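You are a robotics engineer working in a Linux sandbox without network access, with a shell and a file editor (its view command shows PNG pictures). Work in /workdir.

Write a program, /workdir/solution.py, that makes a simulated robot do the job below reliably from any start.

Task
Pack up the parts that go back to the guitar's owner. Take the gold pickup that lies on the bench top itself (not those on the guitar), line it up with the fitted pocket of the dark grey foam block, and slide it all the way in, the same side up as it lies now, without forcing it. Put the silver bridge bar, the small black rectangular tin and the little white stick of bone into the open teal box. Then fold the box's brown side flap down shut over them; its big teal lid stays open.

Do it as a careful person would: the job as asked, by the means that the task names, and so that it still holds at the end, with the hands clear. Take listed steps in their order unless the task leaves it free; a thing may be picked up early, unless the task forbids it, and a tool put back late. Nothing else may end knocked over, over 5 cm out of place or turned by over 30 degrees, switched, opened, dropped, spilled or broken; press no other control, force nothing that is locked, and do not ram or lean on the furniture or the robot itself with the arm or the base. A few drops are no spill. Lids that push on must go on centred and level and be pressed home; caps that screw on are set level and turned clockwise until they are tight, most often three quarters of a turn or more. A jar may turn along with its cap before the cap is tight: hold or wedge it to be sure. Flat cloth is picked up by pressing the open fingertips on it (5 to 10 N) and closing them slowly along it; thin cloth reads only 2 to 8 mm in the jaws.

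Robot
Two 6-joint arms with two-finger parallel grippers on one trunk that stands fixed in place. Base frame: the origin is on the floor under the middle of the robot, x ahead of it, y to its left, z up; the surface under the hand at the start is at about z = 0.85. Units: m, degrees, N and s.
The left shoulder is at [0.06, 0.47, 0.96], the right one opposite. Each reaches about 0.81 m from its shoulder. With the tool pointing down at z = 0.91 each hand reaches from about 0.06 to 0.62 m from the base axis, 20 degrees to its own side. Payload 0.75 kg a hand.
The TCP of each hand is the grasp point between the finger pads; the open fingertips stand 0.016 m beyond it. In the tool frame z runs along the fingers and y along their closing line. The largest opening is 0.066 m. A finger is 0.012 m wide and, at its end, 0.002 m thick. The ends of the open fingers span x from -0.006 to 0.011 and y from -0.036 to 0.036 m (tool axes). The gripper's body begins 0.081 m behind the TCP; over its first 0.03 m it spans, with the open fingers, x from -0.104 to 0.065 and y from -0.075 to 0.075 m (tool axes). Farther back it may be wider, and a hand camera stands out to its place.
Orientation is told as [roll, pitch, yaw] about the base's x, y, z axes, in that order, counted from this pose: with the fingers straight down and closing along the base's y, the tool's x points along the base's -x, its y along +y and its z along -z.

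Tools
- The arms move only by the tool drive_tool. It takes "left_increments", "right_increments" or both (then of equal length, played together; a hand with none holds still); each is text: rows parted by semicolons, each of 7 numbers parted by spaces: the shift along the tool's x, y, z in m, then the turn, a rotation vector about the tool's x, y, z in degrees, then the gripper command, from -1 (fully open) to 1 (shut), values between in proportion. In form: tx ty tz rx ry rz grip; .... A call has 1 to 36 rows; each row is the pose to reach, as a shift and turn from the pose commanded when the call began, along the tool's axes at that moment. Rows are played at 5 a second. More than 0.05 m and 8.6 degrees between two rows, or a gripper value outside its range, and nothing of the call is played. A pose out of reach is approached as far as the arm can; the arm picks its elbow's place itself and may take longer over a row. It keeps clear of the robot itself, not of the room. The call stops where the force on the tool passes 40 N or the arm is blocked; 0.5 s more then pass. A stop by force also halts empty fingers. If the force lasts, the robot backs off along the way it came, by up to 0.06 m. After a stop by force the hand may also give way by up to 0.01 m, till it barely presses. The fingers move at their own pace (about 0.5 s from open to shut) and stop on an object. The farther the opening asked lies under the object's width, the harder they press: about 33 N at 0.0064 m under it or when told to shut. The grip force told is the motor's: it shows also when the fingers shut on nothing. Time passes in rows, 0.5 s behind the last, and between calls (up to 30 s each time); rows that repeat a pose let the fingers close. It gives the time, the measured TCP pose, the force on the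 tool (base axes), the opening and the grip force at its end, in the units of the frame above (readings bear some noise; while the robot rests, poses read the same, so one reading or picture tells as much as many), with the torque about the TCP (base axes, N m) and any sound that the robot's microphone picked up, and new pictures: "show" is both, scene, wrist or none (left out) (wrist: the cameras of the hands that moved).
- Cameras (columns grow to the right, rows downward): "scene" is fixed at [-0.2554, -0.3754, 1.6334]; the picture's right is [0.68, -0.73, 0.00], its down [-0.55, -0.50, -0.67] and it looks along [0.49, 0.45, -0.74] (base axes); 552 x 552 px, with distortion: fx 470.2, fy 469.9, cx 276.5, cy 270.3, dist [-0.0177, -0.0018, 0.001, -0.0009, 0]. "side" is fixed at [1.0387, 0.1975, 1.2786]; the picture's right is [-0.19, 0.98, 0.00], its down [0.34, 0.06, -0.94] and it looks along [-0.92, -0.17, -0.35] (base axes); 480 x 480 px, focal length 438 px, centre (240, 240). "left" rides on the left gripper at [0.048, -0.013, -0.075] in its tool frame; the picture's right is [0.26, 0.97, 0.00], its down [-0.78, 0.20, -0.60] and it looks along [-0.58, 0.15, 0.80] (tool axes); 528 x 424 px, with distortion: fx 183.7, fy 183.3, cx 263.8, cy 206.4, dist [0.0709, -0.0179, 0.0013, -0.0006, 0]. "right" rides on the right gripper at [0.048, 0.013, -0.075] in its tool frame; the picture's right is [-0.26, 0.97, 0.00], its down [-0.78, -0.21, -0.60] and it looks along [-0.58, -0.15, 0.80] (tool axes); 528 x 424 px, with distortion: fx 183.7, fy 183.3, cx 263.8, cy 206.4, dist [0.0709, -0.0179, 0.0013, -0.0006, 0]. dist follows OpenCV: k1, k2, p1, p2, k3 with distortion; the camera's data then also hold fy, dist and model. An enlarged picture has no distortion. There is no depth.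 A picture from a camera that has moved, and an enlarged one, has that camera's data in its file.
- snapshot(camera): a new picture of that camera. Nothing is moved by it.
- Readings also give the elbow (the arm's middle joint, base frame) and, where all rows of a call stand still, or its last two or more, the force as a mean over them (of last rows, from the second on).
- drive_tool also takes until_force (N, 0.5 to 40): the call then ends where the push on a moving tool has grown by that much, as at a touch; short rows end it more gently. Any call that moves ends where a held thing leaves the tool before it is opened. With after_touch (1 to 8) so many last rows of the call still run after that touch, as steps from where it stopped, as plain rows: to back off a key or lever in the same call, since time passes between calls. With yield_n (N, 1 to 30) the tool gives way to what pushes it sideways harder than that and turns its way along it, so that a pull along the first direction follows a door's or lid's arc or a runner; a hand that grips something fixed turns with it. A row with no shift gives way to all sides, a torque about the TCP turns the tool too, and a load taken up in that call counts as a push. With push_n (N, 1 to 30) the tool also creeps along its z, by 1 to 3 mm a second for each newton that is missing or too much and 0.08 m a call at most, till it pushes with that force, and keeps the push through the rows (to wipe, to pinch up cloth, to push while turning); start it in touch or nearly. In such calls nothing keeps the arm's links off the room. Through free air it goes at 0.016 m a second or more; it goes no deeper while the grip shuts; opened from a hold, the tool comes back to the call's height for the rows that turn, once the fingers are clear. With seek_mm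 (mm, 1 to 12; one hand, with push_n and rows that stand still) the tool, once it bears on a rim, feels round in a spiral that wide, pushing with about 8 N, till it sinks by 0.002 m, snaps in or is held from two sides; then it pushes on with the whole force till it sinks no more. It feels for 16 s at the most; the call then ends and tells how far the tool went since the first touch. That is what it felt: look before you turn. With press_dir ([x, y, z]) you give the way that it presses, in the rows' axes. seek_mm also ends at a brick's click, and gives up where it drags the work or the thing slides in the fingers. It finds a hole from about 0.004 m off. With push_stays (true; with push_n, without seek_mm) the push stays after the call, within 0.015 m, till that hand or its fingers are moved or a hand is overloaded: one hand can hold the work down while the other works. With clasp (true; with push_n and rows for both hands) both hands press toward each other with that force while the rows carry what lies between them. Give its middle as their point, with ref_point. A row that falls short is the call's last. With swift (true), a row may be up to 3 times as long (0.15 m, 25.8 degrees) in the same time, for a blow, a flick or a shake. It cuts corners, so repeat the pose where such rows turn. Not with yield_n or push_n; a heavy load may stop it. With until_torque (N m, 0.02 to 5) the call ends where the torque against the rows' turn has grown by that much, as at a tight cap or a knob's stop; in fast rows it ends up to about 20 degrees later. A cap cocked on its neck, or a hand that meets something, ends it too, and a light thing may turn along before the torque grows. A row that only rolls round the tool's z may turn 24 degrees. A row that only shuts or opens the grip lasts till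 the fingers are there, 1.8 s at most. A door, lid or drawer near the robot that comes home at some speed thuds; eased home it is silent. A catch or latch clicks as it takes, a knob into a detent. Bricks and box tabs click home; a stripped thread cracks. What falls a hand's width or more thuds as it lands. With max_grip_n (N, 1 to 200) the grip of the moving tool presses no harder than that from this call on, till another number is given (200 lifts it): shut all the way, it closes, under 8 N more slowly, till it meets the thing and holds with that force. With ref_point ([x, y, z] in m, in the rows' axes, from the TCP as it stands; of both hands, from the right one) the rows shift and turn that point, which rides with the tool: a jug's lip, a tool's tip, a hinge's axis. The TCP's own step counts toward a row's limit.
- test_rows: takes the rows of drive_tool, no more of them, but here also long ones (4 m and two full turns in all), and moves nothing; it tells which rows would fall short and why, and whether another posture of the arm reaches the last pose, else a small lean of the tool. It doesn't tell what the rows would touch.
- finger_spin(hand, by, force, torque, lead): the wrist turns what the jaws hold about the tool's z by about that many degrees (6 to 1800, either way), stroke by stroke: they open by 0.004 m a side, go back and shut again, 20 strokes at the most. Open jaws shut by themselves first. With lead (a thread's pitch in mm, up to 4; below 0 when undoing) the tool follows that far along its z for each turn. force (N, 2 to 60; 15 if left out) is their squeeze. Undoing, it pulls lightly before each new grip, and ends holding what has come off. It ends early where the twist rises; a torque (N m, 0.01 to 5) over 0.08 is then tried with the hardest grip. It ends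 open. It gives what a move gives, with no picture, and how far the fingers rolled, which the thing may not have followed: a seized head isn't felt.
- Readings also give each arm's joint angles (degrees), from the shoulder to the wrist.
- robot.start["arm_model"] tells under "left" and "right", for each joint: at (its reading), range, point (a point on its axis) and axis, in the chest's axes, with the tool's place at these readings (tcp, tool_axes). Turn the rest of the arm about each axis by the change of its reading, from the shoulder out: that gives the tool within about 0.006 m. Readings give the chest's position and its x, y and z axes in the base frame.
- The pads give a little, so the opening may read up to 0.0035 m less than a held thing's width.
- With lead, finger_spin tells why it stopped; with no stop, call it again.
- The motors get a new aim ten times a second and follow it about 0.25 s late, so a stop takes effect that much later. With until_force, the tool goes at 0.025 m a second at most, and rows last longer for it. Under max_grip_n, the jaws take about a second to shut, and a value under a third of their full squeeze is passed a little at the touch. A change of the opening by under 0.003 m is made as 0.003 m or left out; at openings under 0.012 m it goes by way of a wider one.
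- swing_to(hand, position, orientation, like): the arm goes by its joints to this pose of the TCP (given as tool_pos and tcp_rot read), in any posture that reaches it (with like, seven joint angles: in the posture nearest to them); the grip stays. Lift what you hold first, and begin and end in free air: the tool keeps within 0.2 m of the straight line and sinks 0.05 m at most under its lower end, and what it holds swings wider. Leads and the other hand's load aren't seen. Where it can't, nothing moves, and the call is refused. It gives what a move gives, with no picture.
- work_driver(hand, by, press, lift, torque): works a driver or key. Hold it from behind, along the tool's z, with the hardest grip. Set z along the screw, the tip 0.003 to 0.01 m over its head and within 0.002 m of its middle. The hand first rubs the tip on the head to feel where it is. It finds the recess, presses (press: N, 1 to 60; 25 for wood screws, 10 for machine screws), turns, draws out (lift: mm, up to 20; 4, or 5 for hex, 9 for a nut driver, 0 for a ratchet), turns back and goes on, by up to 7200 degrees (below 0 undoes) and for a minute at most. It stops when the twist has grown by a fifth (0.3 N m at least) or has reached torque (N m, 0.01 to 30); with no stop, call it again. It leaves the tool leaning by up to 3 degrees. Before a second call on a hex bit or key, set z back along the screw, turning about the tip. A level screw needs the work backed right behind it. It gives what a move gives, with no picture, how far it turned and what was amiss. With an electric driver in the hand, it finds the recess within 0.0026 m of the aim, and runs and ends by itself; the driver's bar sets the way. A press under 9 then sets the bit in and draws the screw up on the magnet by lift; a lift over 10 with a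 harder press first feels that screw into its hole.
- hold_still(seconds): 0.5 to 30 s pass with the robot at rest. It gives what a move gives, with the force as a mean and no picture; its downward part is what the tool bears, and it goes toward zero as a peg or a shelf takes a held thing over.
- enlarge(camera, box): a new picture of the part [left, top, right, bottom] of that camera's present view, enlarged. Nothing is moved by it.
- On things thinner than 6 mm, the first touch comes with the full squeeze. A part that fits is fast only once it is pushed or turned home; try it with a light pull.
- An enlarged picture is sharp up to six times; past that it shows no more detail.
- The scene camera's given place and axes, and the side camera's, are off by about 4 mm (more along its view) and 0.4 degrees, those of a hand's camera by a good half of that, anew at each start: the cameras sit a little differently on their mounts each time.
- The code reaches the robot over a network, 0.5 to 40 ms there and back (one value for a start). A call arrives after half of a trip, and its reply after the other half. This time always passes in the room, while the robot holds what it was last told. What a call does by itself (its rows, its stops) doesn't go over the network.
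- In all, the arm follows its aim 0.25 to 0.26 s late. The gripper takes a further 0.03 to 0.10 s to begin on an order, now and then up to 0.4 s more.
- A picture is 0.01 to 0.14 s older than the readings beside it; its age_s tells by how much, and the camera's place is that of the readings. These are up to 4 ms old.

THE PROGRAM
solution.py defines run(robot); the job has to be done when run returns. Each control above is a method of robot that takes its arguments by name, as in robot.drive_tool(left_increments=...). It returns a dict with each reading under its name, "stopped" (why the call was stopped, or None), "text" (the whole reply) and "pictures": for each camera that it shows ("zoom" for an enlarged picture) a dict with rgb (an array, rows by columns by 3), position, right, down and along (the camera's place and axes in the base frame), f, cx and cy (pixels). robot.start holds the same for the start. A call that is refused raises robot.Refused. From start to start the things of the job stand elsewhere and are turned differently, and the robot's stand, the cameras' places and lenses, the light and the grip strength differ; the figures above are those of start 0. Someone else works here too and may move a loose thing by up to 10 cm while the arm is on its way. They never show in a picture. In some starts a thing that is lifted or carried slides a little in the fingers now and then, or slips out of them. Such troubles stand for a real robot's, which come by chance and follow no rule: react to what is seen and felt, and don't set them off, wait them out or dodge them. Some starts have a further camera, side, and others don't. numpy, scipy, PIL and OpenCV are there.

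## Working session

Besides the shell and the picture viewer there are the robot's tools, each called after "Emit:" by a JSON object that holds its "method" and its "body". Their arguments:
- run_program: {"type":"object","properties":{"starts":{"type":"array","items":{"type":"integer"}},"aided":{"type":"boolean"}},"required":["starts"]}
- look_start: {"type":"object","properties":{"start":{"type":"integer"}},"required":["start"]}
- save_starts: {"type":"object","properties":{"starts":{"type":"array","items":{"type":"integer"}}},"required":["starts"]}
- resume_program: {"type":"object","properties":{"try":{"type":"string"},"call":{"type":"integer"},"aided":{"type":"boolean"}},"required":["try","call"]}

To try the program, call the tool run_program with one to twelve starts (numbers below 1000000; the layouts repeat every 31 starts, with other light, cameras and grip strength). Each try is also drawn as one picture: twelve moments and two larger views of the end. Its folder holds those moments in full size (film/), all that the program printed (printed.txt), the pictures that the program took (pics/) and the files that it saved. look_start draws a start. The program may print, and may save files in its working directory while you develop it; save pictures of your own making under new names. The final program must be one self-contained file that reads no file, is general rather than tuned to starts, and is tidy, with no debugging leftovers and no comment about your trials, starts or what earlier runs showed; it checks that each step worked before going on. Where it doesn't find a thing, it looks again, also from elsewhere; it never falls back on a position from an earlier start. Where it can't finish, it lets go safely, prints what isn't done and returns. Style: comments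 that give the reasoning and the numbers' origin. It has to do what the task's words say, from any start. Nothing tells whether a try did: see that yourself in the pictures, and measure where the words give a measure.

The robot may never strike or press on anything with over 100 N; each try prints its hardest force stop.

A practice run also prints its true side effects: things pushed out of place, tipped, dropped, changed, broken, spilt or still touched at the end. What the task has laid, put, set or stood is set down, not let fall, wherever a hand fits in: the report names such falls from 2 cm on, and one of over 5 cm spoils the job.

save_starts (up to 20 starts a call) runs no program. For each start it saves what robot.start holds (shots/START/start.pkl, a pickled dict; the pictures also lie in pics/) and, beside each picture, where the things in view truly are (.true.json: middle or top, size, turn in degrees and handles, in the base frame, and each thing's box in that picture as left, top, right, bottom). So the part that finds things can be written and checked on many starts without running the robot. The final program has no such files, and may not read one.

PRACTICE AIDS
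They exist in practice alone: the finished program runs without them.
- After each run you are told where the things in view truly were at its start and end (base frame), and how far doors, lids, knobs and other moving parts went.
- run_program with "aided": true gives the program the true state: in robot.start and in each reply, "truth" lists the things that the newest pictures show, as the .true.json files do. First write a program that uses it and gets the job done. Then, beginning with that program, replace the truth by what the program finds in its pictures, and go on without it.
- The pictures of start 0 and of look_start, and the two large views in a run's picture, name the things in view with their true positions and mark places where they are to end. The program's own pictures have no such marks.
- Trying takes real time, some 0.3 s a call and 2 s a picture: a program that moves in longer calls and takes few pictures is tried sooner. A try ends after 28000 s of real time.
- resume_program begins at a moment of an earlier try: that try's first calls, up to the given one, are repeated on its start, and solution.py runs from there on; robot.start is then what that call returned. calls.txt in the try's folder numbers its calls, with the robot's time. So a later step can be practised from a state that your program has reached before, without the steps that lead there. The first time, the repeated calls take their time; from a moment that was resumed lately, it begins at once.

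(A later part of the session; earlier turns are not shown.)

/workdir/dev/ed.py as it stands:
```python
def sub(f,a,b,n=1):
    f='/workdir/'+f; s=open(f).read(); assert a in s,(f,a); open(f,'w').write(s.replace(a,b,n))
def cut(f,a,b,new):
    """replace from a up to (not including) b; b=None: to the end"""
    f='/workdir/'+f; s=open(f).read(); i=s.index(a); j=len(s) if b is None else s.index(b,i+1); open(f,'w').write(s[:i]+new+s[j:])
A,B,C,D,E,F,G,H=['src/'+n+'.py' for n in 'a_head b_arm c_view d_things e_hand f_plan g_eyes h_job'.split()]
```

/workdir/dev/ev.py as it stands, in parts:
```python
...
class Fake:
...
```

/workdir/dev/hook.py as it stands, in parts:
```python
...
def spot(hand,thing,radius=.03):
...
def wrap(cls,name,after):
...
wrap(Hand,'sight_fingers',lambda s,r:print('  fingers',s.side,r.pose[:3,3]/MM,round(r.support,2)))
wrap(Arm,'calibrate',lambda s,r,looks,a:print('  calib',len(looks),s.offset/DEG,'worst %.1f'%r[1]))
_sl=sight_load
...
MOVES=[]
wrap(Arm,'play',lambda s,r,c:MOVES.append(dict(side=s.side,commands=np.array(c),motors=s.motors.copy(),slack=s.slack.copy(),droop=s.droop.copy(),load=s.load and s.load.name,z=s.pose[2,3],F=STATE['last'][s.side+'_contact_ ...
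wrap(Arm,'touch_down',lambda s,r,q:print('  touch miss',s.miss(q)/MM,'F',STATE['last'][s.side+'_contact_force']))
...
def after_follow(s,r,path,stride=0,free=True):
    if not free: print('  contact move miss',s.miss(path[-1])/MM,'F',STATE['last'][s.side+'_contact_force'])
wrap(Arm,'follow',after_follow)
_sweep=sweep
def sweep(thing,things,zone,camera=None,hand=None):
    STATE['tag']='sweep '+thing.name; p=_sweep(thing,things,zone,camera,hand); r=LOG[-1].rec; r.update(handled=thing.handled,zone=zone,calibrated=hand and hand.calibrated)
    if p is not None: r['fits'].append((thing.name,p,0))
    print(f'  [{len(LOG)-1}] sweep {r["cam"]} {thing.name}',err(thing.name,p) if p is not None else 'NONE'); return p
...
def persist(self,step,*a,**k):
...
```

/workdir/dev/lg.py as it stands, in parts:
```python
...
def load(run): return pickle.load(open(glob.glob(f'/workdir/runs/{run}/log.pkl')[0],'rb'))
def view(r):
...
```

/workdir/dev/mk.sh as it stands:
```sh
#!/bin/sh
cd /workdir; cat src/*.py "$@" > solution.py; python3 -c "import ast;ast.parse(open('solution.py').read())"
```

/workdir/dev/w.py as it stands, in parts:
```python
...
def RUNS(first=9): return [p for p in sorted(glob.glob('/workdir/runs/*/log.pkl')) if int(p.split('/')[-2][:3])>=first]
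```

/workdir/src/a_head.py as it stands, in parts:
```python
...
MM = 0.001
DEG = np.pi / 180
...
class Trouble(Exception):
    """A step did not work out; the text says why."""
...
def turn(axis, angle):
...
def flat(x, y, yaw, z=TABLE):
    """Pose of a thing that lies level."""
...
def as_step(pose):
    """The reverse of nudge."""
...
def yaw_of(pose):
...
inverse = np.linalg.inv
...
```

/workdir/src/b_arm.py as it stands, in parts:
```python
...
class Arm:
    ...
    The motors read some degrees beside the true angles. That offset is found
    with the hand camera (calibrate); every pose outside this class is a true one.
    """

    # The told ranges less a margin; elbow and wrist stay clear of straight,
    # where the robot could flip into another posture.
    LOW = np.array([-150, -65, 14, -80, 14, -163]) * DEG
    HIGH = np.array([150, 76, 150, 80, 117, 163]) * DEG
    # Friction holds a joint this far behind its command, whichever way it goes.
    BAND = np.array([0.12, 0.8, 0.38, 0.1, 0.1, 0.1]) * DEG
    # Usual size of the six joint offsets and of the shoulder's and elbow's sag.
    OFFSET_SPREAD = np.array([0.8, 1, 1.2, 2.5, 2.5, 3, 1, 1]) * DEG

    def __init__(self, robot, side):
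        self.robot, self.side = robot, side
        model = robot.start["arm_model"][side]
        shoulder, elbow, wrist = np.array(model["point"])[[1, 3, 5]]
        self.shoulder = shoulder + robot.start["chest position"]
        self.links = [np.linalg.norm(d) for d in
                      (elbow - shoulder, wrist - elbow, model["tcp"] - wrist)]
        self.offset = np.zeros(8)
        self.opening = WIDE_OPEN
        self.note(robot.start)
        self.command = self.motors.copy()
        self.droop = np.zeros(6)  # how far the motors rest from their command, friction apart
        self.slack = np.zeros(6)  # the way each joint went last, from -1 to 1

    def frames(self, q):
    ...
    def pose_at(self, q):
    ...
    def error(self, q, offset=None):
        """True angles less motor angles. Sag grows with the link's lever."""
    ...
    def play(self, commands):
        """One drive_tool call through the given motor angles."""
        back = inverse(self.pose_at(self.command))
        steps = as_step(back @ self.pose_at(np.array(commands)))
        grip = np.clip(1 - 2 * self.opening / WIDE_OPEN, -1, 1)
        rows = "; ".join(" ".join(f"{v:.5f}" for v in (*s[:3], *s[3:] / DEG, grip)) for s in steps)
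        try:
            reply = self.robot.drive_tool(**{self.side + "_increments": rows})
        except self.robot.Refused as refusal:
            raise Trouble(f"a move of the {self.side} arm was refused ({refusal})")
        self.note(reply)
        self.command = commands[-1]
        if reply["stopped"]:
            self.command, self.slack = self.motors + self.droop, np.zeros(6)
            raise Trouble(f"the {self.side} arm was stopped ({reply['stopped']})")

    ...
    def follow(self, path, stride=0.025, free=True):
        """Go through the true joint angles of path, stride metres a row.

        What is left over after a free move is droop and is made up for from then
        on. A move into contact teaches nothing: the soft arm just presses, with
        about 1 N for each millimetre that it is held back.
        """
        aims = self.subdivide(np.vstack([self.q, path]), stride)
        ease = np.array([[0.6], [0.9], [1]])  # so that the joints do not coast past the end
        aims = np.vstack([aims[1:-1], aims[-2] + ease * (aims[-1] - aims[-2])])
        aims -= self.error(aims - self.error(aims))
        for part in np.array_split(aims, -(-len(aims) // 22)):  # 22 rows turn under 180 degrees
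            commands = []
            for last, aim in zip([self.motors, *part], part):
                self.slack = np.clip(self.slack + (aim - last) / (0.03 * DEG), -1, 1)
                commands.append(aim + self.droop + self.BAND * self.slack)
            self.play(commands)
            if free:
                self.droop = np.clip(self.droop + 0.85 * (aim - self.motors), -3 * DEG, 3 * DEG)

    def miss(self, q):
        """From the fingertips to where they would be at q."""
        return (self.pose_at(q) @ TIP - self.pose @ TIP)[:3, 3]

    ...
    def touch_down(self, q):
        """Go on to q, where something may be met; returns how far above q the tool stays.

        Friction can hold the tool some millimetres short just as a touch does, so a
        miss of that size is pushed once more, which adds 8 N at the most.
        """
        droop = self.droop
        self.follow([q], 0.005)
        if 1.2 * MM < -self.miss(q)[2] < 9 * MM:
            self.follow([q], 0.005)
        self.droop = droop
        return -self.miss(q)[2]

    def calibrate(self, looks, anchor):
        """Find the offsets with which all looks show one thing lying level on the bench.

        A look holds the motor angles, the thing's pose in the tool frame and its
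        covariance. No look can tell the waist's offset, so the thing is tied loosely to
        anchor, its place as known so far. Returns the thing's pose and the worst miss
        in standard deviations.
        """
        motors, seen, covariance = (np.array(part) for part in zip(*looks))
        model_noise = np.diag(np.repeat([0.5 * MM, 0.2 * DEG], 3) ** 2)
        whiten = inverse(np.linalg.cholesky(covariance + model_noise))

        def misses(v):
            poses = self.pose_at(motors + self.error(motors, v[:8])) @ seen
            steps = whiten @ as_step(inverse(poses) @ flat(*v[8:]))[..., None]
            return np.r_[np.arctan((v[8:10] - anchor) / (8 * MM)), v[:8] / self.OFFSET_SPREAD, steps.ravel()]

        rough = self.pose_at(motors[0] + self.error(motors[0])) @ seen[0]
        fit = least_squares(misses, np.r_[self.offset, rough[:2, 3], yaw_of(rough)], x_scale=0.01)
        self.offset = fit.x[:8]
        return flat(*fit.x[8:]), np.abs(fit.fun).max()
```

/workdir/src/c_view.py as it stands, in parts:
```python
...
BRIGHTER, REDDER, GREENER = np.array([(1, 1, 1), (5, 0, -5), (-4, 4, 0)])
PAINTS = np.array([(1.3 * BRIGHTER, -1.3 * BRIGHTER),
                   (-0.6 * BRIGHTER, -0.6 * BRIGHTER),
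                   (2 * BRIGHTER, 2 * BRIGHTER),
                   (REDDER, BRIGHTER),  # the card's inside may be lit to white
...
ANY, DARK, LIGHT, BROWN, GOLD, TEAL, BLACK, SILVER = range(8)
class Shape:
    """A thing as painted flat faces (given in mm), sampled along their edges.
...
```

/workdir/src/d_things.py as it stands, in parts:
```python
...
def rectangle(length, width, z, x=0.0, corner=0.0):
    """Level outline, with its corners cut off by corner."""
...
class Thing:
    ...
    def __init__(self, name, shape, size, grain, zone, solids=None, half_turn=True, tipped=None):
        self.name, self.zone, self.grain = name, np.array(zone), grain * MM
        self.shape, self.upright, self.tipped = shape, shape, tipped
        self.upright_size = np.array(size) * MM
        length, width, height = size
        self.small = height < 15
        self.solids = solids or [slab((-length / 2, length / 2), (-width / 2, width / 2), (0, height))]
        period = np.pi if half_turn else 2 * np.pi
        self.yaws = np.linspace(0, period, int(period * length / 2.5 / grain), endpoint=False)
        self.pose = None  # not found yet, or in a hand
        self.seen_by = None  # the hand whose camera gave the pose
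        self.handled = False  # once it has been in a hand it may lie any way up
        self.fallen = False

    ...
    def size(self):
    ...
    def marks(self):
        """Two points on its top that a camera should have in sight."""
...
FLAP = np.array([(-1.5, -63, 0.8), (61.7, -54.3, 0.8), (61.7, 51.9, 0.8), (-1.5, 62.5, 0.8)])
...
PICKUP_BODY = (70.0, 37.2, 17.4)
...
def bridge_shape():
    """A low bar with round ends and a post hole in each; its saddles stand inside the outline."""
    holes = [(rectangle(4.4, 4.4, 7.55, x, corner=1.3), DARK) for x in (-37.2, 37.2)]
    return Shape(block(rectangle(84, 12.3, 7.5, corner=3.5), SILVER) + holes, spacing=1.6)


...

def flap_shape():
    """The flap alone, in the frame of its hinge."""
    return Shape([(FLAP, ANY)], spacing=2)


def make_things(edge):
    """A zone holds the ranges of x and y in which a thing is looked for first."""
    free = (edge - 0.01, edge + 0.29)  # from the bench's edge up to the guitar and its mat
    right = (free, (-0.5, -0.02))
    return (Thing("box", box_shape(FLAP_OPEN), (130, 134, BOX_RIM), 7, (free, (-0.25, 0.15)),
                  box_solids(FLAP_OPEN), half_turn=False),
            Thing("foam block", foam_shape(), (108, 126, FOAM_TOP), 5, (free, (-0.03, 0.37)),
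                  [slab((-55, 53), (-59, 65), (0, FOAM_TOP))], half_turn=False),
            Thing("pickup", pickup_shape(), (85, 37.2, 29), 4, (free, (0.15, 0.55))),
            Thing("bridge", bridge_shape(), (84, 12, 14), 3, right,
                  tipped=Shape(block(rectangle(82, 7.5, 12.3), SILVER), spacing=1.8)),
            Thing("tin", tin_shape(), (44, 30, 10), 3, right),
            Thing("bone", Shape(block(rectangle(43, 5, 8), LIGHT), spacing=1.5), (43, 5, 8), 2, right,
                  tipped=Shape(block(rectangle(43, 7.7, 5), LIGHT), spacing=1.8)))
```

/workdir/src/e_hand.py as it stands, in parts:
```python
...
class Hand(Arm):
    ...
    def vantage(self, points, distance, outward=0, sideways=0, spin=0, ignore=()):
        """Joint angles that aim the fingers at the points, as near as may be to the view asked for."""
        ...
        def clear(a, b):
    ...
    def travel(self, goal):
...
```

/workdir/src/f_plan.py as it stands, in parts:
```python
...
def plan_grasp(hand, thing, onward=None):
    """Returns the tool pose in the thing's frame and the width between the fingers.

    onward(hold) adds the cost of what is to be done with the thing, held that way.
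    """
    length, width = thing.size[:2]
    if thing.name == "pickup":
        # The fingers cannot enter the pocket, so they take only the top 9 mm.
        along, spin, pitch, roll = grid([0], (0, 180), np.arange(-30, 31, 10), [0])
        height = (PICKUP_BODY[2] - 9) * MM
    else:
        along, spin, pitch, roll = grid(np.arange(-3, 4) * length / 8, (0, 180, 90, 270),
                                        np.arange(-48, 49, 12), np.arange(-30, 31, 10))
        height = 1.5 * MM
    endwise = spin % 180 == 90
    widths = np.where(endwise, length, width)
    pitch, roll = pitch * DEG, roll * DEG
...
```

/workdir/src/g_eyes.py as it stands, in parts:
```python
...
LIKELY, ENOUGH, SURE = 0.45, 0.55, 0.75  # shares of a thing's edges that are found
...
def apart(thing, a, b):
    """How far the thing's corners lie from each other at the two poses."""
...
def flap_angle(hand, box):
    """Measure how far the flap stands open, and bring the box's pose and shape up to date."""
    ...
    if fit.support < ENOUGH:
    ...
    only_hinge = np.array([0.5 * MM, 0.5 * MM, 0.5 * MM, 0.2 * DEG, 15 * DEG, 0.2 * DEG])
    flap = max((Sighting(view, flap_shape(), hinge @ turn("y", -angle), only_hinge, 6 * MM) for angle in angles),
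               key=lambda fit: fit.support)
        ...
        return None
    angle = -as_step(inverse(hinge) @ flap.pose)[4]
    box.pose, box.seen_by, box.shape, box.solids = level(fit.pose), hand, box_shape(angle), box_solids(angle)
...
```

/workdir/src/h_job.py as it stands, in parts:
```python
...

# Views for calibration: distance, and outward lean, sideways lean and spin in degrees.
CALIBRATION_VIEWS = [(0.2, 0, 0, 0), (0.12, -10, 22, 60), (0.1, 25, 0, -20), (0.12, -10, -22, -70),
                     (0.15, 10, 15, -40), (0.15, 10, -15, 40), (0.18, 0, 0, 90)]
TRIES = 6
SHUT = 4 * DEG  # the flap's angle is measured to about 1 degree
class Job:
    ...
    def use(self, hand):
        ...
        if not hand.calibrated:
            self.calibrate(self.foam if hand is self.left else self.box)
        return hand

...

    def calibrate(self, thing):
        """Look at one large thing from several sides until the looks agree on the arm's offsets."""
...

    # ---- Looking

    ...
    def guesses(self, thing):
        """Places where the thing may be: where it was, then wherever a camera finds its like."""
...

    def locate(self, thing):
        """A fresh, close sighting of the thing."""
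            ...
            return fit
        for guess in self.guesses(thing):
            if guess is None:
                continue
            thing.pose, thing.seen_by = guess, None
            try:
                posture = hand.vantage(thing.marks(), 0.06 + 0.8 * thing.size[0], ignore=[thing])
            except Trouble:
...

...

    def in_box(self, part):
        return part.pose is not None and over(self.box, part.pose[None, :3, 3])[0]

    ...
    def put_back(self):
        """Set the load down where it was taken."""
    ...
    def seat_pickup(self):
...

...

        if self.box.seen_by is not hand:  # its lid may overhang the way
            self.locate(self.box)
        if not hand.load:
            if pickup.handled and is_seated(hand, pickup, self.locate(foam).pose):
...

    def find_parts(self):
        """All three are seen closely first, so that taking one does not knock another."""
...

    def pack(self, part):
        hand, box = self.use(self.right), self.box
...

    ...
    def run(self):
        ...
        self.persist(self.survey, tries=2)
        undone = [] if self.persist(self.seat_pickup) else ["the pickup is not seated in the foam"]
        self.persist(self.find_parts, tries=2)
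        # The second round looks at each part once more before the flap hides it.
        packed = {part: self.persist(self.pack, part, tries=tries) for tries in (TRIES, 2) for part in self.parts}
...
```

```bash
cd /workdir && export OMP_NUM_THREADS=1 && cd dev && python3 - <<'E'
from ed import *
# --- arm
sub(B,'''    # Friction holds a joint this far behind its command, whichever way it goes.
    BAND = np.array([0.12, 0.8, 0.38, 0.1, 0.1, 0.1]) * DEG
''','''    # Friction holds a joint about this far behind its command, whichever way it goes.
    BAND = np.array([0.12, 0.95, 0.4, 0.1, 0.15, 0.1]) * DEG
''')
sub(B,"np.array([0.8, 1, 1.2, 2.5, 2.5, 3, 1, 1])","np.array([0.8, 1.1, 1.4, 2.5, 2.5, 3, 0.7, 0.8])")
sub(B,'''        self.droop = np.zeros(6)  # how far the motors rest from their command, friction apart
        self.slack = np.zeros(6)  # the way each joint went last, from -1 to 1
''','''        # A motor rests droop + band * slack short of its command; slack is the way it went last.
        self.slack = np.zeros(6)
        self.lags = np.c_[np.zeros(6), self.BAND]  # droop and band, for each joint
        self.lag_covariance = np.array([np.diag([0.5 * DEG, band / 4]) ** 2 for band in self.BAND])
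        self.studies = {}  # for each thing looked at to calibrate: where it was thought to be, and the looks
''')
sub(B,"self.command, self.slack = self.motors + self.droop, np.zeros(6)","self.command, self.slack = self.motors, np.zeros(6)")
sub(B,'''        What is left over after a free move is droop and is made up for from then
        on. A move into contact teaches nothing: the soft arm just presses, with
        about 1 N for each millimetre that it is held back.
''','''        What is left over after a free move is made up for from then on. A move into
        contact teaches nothing: the soft arm just presses, with 1 to 4 N for each
        millimetre that it is held back.
''')
cut(B,"            commands = []\n","    def miss(",'''            before, commands = self.motors, []
            for last, aim in zip([before, *part], part):
                self.slack = np.clip(self.slack + (aim - last) / (0.03 * DEG), -1, 1)
                commands.append(aim + self.lags[:, 0] + self.lags[:, 1] * self.slack)
            self.play(commands)
            if free:
                self.learn(aim - self.motors, np.abs(self.motors - before)[:3].max())

    def learn(self, left_over, travelled):
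        """One Kalman step for each joint. The band is steady; the droop drifts with the posture."""
        way = np.c_[np.ones(6), self.slack]
        self.lag_covariance[:, 0, 0] += (0.1 * DEG + 0.007 * travelled) ** 2
        gain = (self.lag_covariance @ way[..., None])[..., 0]
        gain /= ((gain * way).sum(1, keepdims=True) + (0.1 * DEG) ** 2)
        self.lags += gain * np.clip(left_over, -1.5 * DEG, 1.5 * DEG)[:, None]
        self.lag_covariance -= gain[..., None] * (way[:, None] @ self.lag_covariance)

''')
cut(B,"        Friction can hold the tool",None,'''        Friction can hold the tool some millimetres short just as a touch does, so a
        miss of that size is pushed once more, by 4 mm at the most.
        """
        self.follow([q], 0.005, free=False)
        above = -self.miss(q)[2]
        if 1.2 * MM < above < 12 * MM:
            self.follow([q + (q - self.q) * min(1, 4 * MM / above)], 0.005, free=False)
        return -self.miss(q)[2]

    def calibrate(self):
        """Find the offsets with which all looks at a thing show it lying level in one place.

        A look holds the motor angles, the thing's pose in the tool frame and its
        covariance. No look can tell the waist's offset, so each thing is tied loosely to
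        where it was thought to be. Returns the offsets, the pose of the thing that was
        studied last and the worst miss in standard deviations.
        """
        anchors, groups = zip(*self.studies.values())
        motors, seen, covariance = (np.array(part) for part in zip(*(look for looks in groups for look in looks)))
        group = np.repeat(range(len(groups)), [len(looks) for looks in groups])
        whiten = inverse(np.linalg.cholesky(covariance))

        def poses(offset):
            return self.pose_at(motors + self.error(motors, offset)) @ seen

        def misses(v):
            places = v[8:].reshape(-1, 3)
            steps = whiten @ as_step(inverse(poses(v[:8])) @ flat(*places.T)[group])[..., None]
            strays = np.arctan((places[:, :2] - anchors) / (8 * MM)) / np.sqrt(len(groups))
            return np.r_[strays.ravel(), v[:8] / self.OFFSET_SPREAD, steps.ravel()]

        rough = poses(self.offset)[np.searchsorted(group, range(len(groups)))]
        fit = least_squares(misses, np.r_[self.offset, np.c_[rough[:, :2, 3], yaw_of(rough)].ravel()], x_scale=0.01)
        return fit.x[:8], flat(*fit.x[-3:]), np.abs(fit.fun).max()
''')
# --- paints
sub(C,"                   (-0.6 * BRIGHTER, -0.6 * BRIGHTER),\n","                   (-0.6 * BRIGHTER, 0.3 * BRIGHTER),  # the floor behind it may be darker still\n")
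sub(D,"corner=1.3), DARK)","corner=1.3), BLACK)")
# --- looks
sub(G,"def sweep(",'''def as_look(hand, thing, fit):
    """A sighting as the calibration takes it.

    Blur and glare shift edges by up to a millimetre, which spoils distance and
    tilt the more, the narrower the thing is. Its bearing stays good.
    """
    eye, share = (inverse(fit.pose) @ fit.view.pose)[:3, 3], MM / thing.size[1]
    covariance = fit.covariance + np.diag(np.repeat([0.5 * MM, 0.2 * DEG], 3) ** 2 + (0, 0, 0, share ** 2, share ** 2, 0))
    covariance[:3, :3] += np.outer(eye, eye) * share ** 2
    return hand.motors, inverse(hand.pose) @ fit.pose, covariance


def sweep(''')
cut(H,"# Views for calibration","TRIES =",'''# Views for calibration: share of the usual distance, and outward lean, sideways lean and spin in degrees.
STUDY_VIEWS = [(1.35, 0, 0, 0), (0.9, -10, 22, 60), (0.9, -10, -22, -70), (0.8, 25, 0, -20),
               (1.1, 10, 15, -40), (1.1, 10, -15, 40), (1.25, 0, 0, 90)]
''')
sub(H,"TRIES = 6","TRIES = 10")
sub(H,"            self.calibrate(self.foam if hand is self.left else self.box)","            self.study(self.foam if hand is self.left else self.box, 4)")
cut(H,"    def calibrate(self, thing):","    # ---- Looking",'''    def study(self, thing, count):
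        """Look at a thing from several sides. That the looks must agree calibrates the arm there."""
        hand, looks = self.hand, []
        if thing.pose is None:
            self.locate(thing)
        anchor = thing.pose[:2, 3]
        for share, *angles in STUDY_VIEWS:
            hand.travel(hand.vantage(thing.marks(), share * thing.distance, *angles, ignore=[thing]))
            look = as_look(hand, thing, spot(hand, thing, 0.08) or self.locate(thing))
            for looks in (looks + [look], [look]):  # it may have been moved, or a look was wrong
                hand.studies[thing] = anchor, looks
                offset, pose, worst = hand.calibrate()
                if worst < 6:
                    break
            hand.offset, thing.pose = offset, pose
            if len(looks) == count:
                hand.calibrated, thing.seen_by = True, hand
                return
        del hand.studies[thing]
        raise Trouble(f"the {hand.side} hand's looks at the {thing.name} do not agree")

    def prepare(self, hand, thing, count):
        """The arm's errors change across the bench, so it is calibrated wherever it is to work."""
        self.use(hand)
        if thing not in hand.studies:
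            self.study(thing, count)

''')
sub(H,"hand.vantage(thing.marks(), 0.06 + 0.8 * thing.size[0], ignore=[thing])","hand.vantage(thing.marks(), thing.distance, ignore=[thing])")
sub(D,"        self.small = height < 15\n","        self.small = height < 15\n        self.distance = (60 + 0.8 * length) * MM  # from the hand, for a close look\n")
cut(H,"    def find_parts(self):","    def pack(","")
sub(H,'''        undone = [] if self.persist(self.seat_pickup)''','''        self.persist(self.prepare, self.left, self.box, 2, tries=2)
        self.persist(self.prepare, self.left, self.pickup, 3, tries=2)
        undone = [] if self.persist(self.seat_pickup)''')
sub(H,'''        self.persist(self.find_parts, tries=2)
''','''        for part in self.parts:  # all three are seen closely first, so that taking one does not knock another
            self.persist(self.prepare, self.right, part, 3, tries=2)
''')
sub(H,'''        if self.box.seen_by is not hand:  # its lid may overhang the way
            self.locate(self.box)
''','')
sub(H,'''        for guess in self.guesses(thing):
            if guess is None:
''','''        for count, guess in enumerate(self.guesses(thing)):
            if count == 2 and hand.load:  # a long search is no time to carry anything
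                self.put_back()
                self.locate(thing)
                raise Trouble(f"the {thing.name} had to be looked for")
            if guess is None:
''')
sub(F,'''        # The fingers cannot enter the pocket, so they take only the top 9 mm.''','''        # The fingers cannot enter the pocket, so they leave its lowest 6 mm free.''')
sub(F,"height = (PICKUP_BODY[2] - 9) * MM","height = 6 * MM")
sub('dev/hook.py',"wrap(Arm,'calibrate',lambda s,r,looks,a:print('  calib',len(looks),s.offset/DEG,'worst %.1f'%r[1]))","wrap(Arm,'calibrate',lambda s,r:print('  calib',r[0]/DEG,'worst %.1f'%r[2]))")
sub('dev/hook.py',"droop=s.droop.copy()","droop=s.lags[:,0].copy(),band=s.lags[:,1].copy()")
sub('dev/hook.py',"    if not free: print(","    if not free and stride!=.005: print(")
E
cd ..; cat dev/ev.py
```

```text
# offline evaluation of spot / sweep as the program does them: python3 dev/ev.py names first-run tags
import os
from lg import *
exec(src('f','g'))
from multiprocessing import Pool
class Fake:
    def __init__(s,c,v,things): s.calibrated,s.v,s.things=c,v,things
    def look(s,p): return s.v
    zoom=look
def job(a):
    run,names,tags=a; L=pickle.load(open(run,'rb')); out=[]; edge=L[0].get('edge') or bench_edge(Camera(start(int(run.split('/')[-2][9:])%31),'scene').plain)
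    for i,r in enumerate(L):
        for n in names:
            if n not in r['truth']: continue
            kind='survey' if r['tag']=='survey' else 'sweep' if r['tag']=='sweep '+n else 'spot' if r['tag']=='spot '+n else None
            if kind not in tags or kind=='survey' and (r['cam']=='left')!=(n in('pickup','foam block')): continue
            things=make_things(edge); th={t.name:t for t in things}; t=th[n]; v=view(r); fixed=r['cam'] in('scene','side'); hand=Fake(r.get('calibrated',True),v,things)
            for o in things[:things.index(t)] + (things[3:] if kind=='spot' and t.small else ()):
                if o is t or o.name not in r['truth']: continue
                o.pose=r['truth'][o.name]
                fs=[f[1] for q in L[:i] if q['cam']==r['cam'] for f in q['fits'] if f[0]==o.name and np.linalg.norm((f[1]-o.pose)[:2,3])<.03]
                if fs: o.pose=level(fs[-1]); o.seen_by=hand
            t.handled=r.get('handled',False); tr=r['truth'][n]; t0=time.process_time()
            if kind=='spot':
                t.pose=r['guess']; zone=around(t.pose[:,3],r.get('radius',.03))
                if r.get('seen',hand.calibrated and any(q['cam']==r['cam'] and any(f[0]==n and f[2]>0 for f in q['fits']) for q in L[:i])): t.seen_by=hand
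                f=spot(hand,t,r.get('radius',.03)); p=f and f.pose; s=f.support if f else 0
            else:
                zone=np.array(r['zone'] if 'zone' in r and not fixed else t.zone); zone[0]=np.clip(zone[0],*t.zone[0]); p=sweep(t,things,zone,hand,None if fixed else hand); s=0
            vis=v.shows(v.pixels(carry(tr,t.shape.points))).mean()*np.all((tr[:2,3]>zone[:,0]-.005)&(tr[:2,3]<zone[:,1]+.005))
            d=None if p is None else yaw_of(p)-yaw_of(tr)
            res='none' if p is None else 'ok' if np.linalg.norm((p-tr)[:2,3])<.028 and (abs(np.cos(d)) if t.small or n=='pickup' else np.cos(d))>(.99 if kind=='spot' else .9) else 'false'
            out.append(dict(run=run.split('/')[-2],i=i,n=n,kind=kind,vis=vis,res=res,s=s,p=p,free=np.packbits(v.free),cpu=time.process_time()-t0,gok=kind=='spot' and np.linalg.norm((r['guess']-tr)[:2,3])<.025))
    return out
import time
if __name__=='__main__':
    names=sys.argv[1].replace('foam','foam block').split(','); tags=sys.argv[3].split(',')
    R=sum(Pool(2).map(job,[(r,names,tags) for r in RUNS(int(sys.argv[2]))],1),[]); bad=[]
    for n in names:
        for kind in tags:
            X=[x for x in R if x['n']==n and x['kind']==kind]; ok=[x for x in X if x['res']=='ok']
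            miss=[x for x in X if (x['vis']>.7 or x['gok']) and x['res']!='ok']; fp=[x for x in X if x['res']=='false']
            if X: print(f'{n:10s} {kind:6s} n {len(X)} ok {len(ok)} miss {len(miss)} false {len(fp)} support',np.percentile([x['s'] for x in ok] or [0],[0,10,50]).round(2),'false',sorted(round(float(x['s']),2) for x in fp)[-5:] if kind=='spot' else '','cpu %.1f'%np.mean([x['cpu'] for x in X]))
            bad+=miss+[x for x in fp if kind=='spot' and not any(x is m for m in miss)]
    ims=[]; k=int(os.environ.get('K',0))
    for x in bad[k:k+int(os.environ.get('N',12))]:
        r=dict(load(x['run'])[x['i']]); r['free']=x['free']; r['fits']=[(x['n'],x['p'],x['s'])] if x['p'] is not None else []; r['tag']='     '+x['n']; r.setdefault('guess',r['truth'][x['n']]); ims.append(show(r,f"{x['run'][1:3]}.{x['run'][9:]} {x['i']}"))
    if ims: tile(ims,4,400,'/workdir/tmp/a.png')
```

```bash
cd /workdir && export OMP_NUM_THREADS=1 && rm -f tmp/a.png; N=12 python3 dev/ev.py box,foam,pickup,bridge,tin,bone 11 spot
```

```text
box        spot   n 43 ok 41 miss 2 false 0 support [0.69 0.73 0.82] false [] cpu 0.3
foam block spot   n 47 ok 41 miss 3 false 0 support [0.7  0.84 0.94] false [] cpu 0.3
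pickup     spot   n 27 ok 27 miss 0 false 0 support [0.58 0.88 0.93] false [] cpu 0.1
bridge     spot   n 44 ok 42 miss 2 false 1 support [0.6  0.72 0.89] false [0.75] cpu 0.2
tin        spot   n 32 ok 28 miss 1 false 0 support [0.68 0.84 0.99] false [] cpu 0.2
bone       spot   n 24 ok 24 miss 0 false 0 support [0.62 0.7  0.94] false [] cpu 0.2
```

View /workdir/tmp/a.png

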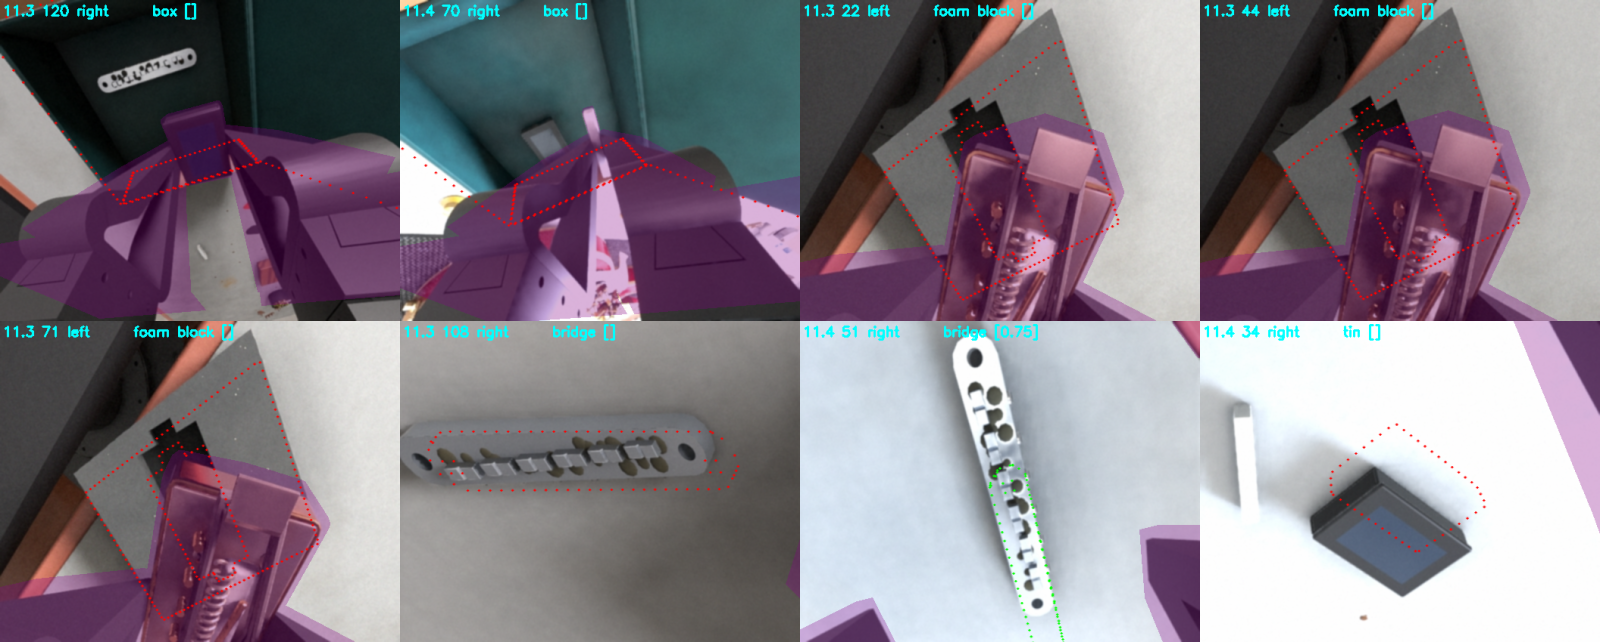

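```bash
cd /workdir && export OMP_NUM_THREADS=1 && cd dev && python3 - <<'E'
from ed import *
cut(H,"        for count, guess in enumerate(self.guesses(thing)):","    def in_box(",'''        for guess in self.guesses(thing):
            if guess is not None:
                thing.pose, thing.seen_by = guess, None
                fit = self.inspect(thing, 0.05)
                if fit:
                    return fit
                thing.pose = last
        thing.pose = None if thing.small else last
        raise Trouble(f"the {thing.name} is not to be seen")

    def check_stayed(self, thing, planned):
        """A look on the way: someone may have moved the thing since the plan was made."""
        hand, posture = self.hand, self.hand.q
        seen = spot(hand, thing)
        stepped_back = not seen and thing is self.box  # from close above, the fingers may hide its rim
        if not (self.inspect(thing, 0.1) if stepped_back else seen):
            if hand.load:  # nothing is carried about on a search
                self.put_back()
            self.locate(thing)
            raise Trouble(f"the {thing.name} had to be looked for")
        if apart(thing, thing.pose, planned) > 12 * MM:
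            raise Trouble(f"the {thing.name} is not where it was")
        if stepped_back:
            hand.travel(posture)

''')
sub(H,"    def locate(self, thing):",'''    def inspect(self, thing, radius):
        """Go and look closely at the thing's supposed place. Returns the sighting or None."""
        try:
            posture = self.hand.vantage(thing.marks(), thing.distance, ignore=[thing])
        except Trouble:
            return None
        self.hand.travel(posture)
        return spot(self.hand, thing, radius)

    def locate(self, thing):''')
cut(D,"def flap_shape():","def make_things",'''def flap_shape(painted):
    """The flap's three free edges, in the frame of its hinge. Over the box it is teal on teal."""
    hinge = rectangle(3, 130, 0.8, x=-1.5)
    if painted:
        return Shape([(FLAP, TEAL), (FLAP - (0, 0, 0.3), BROWN)], [(hinge, TEAL), (hinge - (0, 0, 0.3), BROWN)], 2)
    return Shape([(FLAP, ANY)], [(hinge, ANY)], 2)


''')
cut(G,"    flap = max((Sighting(view, flap_shape()","    angle = -as_step",'''    # The box's inner wall has the outline of a half-shut flap, so a flap in its own colours counts first.
    for shape, tried in ((flap_shape(True), angles[3:]), (flap_shape(False), angles[:4])):
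        flap = max((Sighting(view, shape, hinge @ turn("y", -angle), only_hinge, 6 * MM, 0.15) for angle in tried),
                   key=lambda fit: fit.support)
        if flap.support > ENOUGH:
            break
    else:
        return None
''')
E
cd ..; cat > dev/fl.py <<'E'
from ev import *
_S=Sighting; got=[]
class Sighting(_S):
    def __init__(s,*a,**k): super().__init__(*a,**k); got.append(s)
ims=[]
for p in RUNS(9):
    L=pickle.load(open(p,'rb')); o=p.split('/')[-2]+': '
    for i,r in enumerate(L):
        isf=r['tag']=='flap' and 'guess' in r
        if isf or (len(sys.argv)>1 and r['tag']=='spot box' and r['fits'] and r.get('calibrated') and not r.get('load') and r['width']>.06):
            th=make_things(.22); b=th[0]; b.pose=r['guess']; got.clear(); a=flap_angle(Fake(True,view(r),th),b)
            o+=f"[{i}] {r.get('flap',126)}→{a and round(a/DEG)} (b{max(f.support for f in got[:7]):.2f} p{max([f.support for f in got[7:11]]+[0]):.2f} a{max([f.support for f in got[11:]]+[0]):.2f}) "
    print(o)
E
python3 dev/fl.py all
```

```text
Traceback (most recent call last):
  File "/workdir/dev/fl.py", line 10, in <module>
    if isf or (len(sys.argv)>1 and r['tag']=='spot box' and r['fits'] and r.get('calibrated') and not r.get('load') and r['width']>.06):
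                                                                                                                        ~^^^^^^^^^
KeyError: 'width'
```

```bash
cd /workdir && export OMP_NUM_THREADS=1 && sed -i 's/hinge = rectangle(3, 130, 0.8, x=-1.5)/hinge = rectangle(20, 130, 0.8, x=-11.5)/' src/d_things.py && sed -i "s/r\['width'\]/r.get('width',0)/" dev/fl.py && python3 dev/fl.py all
```

```text
009_start2: 
009_start8: Traceback (most recent call last):
  File "/workdir/dev/fl.py", line 12, in <module>
    o+=f"[{i}] {r.get('flap',126)}→{a and round(a/DEG)} (b{max(f.support for f in got[:7]):.2f} p{max([f.support for f in got[7:11]]+[0]):.2f} a{max([f.support for f in got[11:]]+[0]):.2f}) "
                                                           ~~~^^^^^^^^^^^^^^^^^^^^^^^^^^^^
ValueError: max() iterable argument is empty
```

```bash
cd /workdir && export OMP_NUM_THREADS=1 && python3 - <<'E'
import pickle,glob
for p in sorted(glob.glob('runs/009*/log.pkl')+glob.glob('runs/010*/log.pkl')):
    print(p,[(i,r['tag'],r.get('flap')) for i,r in enumerate(pickle.load(open(p,'rb'))) if 'flap' in r['tag']])
E
grep -n "^class Sighting\|^def flap_angle" dev/*.py src/*.py; sed -i "s/^from ev import \*/from lg import *\nexec(src('f','g'))\nfrom ev import Fake/; s/^_S=Sighting; got=\[\]/_S=Sighting; got=[]/" dev/fl.py; python3 dev/fl.py all
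```

```text
runs/009_start2/log.pkl []
runs/009_start8/log.pkl []
runs/010_start17/log.pkl [(58, 'flap', -0.0)]
runs/010_start26/log.pkl [(73, 'flap', -0.0)]
runs/010_start7/log.pkl [(73, 'flap', -0.0)]
runs/010_start9/log.pkl [(86, 'flap', -0.0)]
dev/fl.py:3:class Sighting(_S):
dev/hook.py:82:def flap_angle(hand,box):
src/c_view.py:168:class Sighting:
src/g_eyes.py:161:def flap_angle(hand, box):
009_start2: 
009_start8: 
010_start17: [19] 126→126 (b0.91 p0.99 a0.00) [57] 126→127 (b0.91 p1.00 a0.00) [58] -0.0→57 (b0.85 p0.63 a0.00) 
010_start26: [19] 126→125 (b0.81 p0.82 a0.00) [73] -0.0→-2 (b0.84 p0.39 a0.80) 
010_start7: [18] 126→124 (b0.77 p0.82 a0.00) [73] -0.0→2 (b0.65 p0.39 a0.94) 
010_start9: [18] 126→126 (b0.77 p1.00 a0.00) [86] -0.0→44 (b0.95 p0.39 a0.82) 
011_start26: [12] 126→125 (b0.81 p0.90 a0.00) [49] 126.0→123 (b0.93 p1.00 a0.00) [51] 126.0→126 (b0.92 p1.00 a0.00) [52] 126.0→126 (b0.93 p0.99 a0.00) [54] 126.0→126 (b0.92 p1.00 a0.00) [55] 126.0→126 (b0.90 p1.00 a0.00) [57] 126.0→123 (b0.93 p1.00 a0.00) [58] 126.0→123 (b0.96 p1.00 a0.00) [60] 126.0→126 (b0.91 p1.00 a0.00) [61] 126.0→126 (b0.92 p1.00 a0.00) [63] 126.0→126 (b0.92 p1.00 a0.00) [64] 126.0→126 (b0.93 p1.00 a0.00) [66] 126.0→126 (b0.91 p1.00 a0.00) 
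011_start3: [13] 126→126 (b0.78 p0.67 a0.00) [131] 126.1→127 (b0.88 p0.96 a0.00) [133] -0.0→-4 (b0.74 p0.28 a0.91) 
011_start4: [12] 126→126 (b0.80 p0.84 a0.00) 
011_start9: [12] 126→126 (b0.77 p1.00 a0.00) [51] 126.1→126 (b0.97 p0.97 a0.00) [53] -0.0→44 (b0.87 p0.47 a0.82) 
```

```bash
cd /workdir && rm -f tmp/a.png; python3 dev/lg.py 3 450 010_start17 58 010_start26 73 010_start7 73 010_start9 86 011_start3 133 011_start9 53
```

```text
(no output)
```

View /workdir/tmp/a.png

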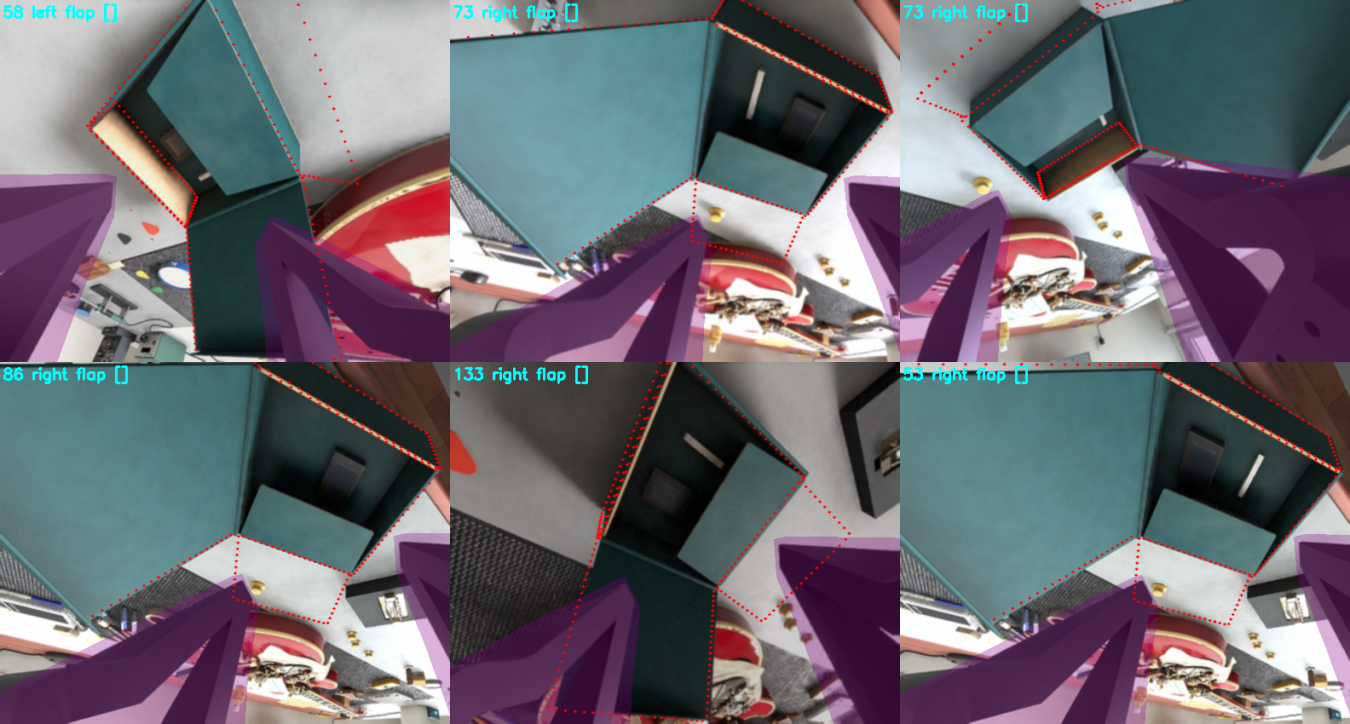

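```bash
cd /workdir && export OMP_NUM_THREADS=1 && cd dev && python3 - <<'E'
from ed import *
cut(D,"def flap_shape(painted):","def make_things",'''def flap_shape(angle):
    """The flap's three free edges, in the frame of its hinge. Over the shady inside, its back looks light."""
    back, hinge = LIGHT if angle < 60 * DEG else TEAL, rectangle(20, 130, 0.8, x=-11.5)
    return Shape([(FLAP, back), (FLAP - (0, 0, 0.3), BROWN)], [(hinge, back), (hinge - (0, 0, 0.3), BROWN)], 2)


''')
cut(G,"    # The box's inner wall has","    angle = -as_step",'''    flap = max((Sighting(view, flap_shape(angle), hinge @ turn("y", -angle), only_hinge, 6 * MM, 0.15)
                for angle in angles), key=lambda fit: fit.support)
    if flap.support < ENOUGH:
        return None
''')
sub('dev/fl.py','''p{max([f.support for f in got[7:11]]+[0]):.2f} a{max([f.support for f in got[11:]]+[0]):.2f})''','''{[int(100*f.support) for f in got[7:]]})''')
E
cd ..; python3 dev/fl.py all | sed 's/ \[\([0-9]*\)\] /\n   [\1] /g' | grep -v "\[5[2-9]\] 126.0\|\[6.\] 126.0"
```

```text
009_start2: 
009_start8: 
010_start17:
   [19] 126→126 (b0.91 [3, 8, 8, 7, 1, 46, 99])
   [57] 126→127 (b0.91 [13, 13, 12, 11, 20, 60, 100])
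   [58] -0.0→1 (b0.85 [98, 98, 34, 64, 63, 62, 12]) 
010_start26:
   [19] 126→125 (b0.81 [2, 6, 2, 66, 16, 21, 82])
   [73] -0.0→-2 (b0.84 [78, 76, 48, 7, 8, 22, 4]) 
010_start7:
   [18] 126→124 (b0.77 [0, 2, 5, 18, 6, 14, 82])
   [73] -0.0→2 (b0.65 [92, 91, 91, 36, 39, 7, 0]) 
010_start9:
   [18] 126→126 (b0.77 [0, 1, 0, 17, 38, 100, 100])
   [86] -0.0→0 (b0.95 [71, 71, 16, 12, 15, 14, 5]) 
011_start26:
   [12] 126→125 (b0.81 [1, 6, 2, 4, 15, 18, 89])
   [49] 126.0→123 (b0.93 [15, 15, 6, 72, 35, 56, 100])
   [51] 126.0→126 (b0.92 [16, 4, 4, 67, 31, 100, 100])
011_start3:
   [13] 126→126 (b0.78 [4, 11, 11, 8, 1, 20, 66])
   [131] 126.1→127 (b0.88 [28, 12, 22, 71, 34, 95, 96])
   [133] -0.0→-4 (b0.74 [92, 90, 20, 21, 5, 11, 6]) 
011_start4:
   [12] 126→126 (b0.80 [0, 0, 0, 3, 47, 83, 83]) 
011_start9:
   [12] 126→126 (b0.77 [1, 1, 1, 3, 38, 100, 100])
   [51] 126.1→126 (b0.97 [27, 17, 4, 70, 33, 96, 96])
   [53] -0.0→-1 (b0.87 [70, 39, 40, 5, 9, 18, 12]) 
```

```bash
cd /workdir && export OMP_NUM_THREADS=1 && cd dev && python3 - <<'E'
from ed import *
cut(G,"    flap = max((Sighting(view, flap_shape(angle)","    if flap.support < ENOUGH",'''    flaps = [Sighting(view, flap_shape(angle), hinge @ turn("y", -angle), only_hinge, 6 * MM, 0.15) for angle in angles]
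    # The box's walls can pass for a half-shut flap, so the angles in between need better evidence.
    flap = flaps[np.argmax([fit.support + 0.15 * (angle in angles[[0, -1]]) for fit, angle in zip(flaps, angles)])]
''')
E
cd ..; dev/mk.sh dev/hook.py; cat > dev/sum.sh <<'E'
#!/bin/sh
# short view of a run's logs
for d in /workdir/runs/$1_*; do echo "#### $d"; grep -E "Trouble|STOPPED|FAILED|UNDONE|Traceback|Error|seated|flap |touch miss|NONE|worst ([4-9]|[0-9][0-9])" $d/printed.txt | grep -v "truth" | cut -c1-${2:-130} | head -${3:-40}; done
E
chmod +x dev/sum.sh
```

```text
(no output)
```

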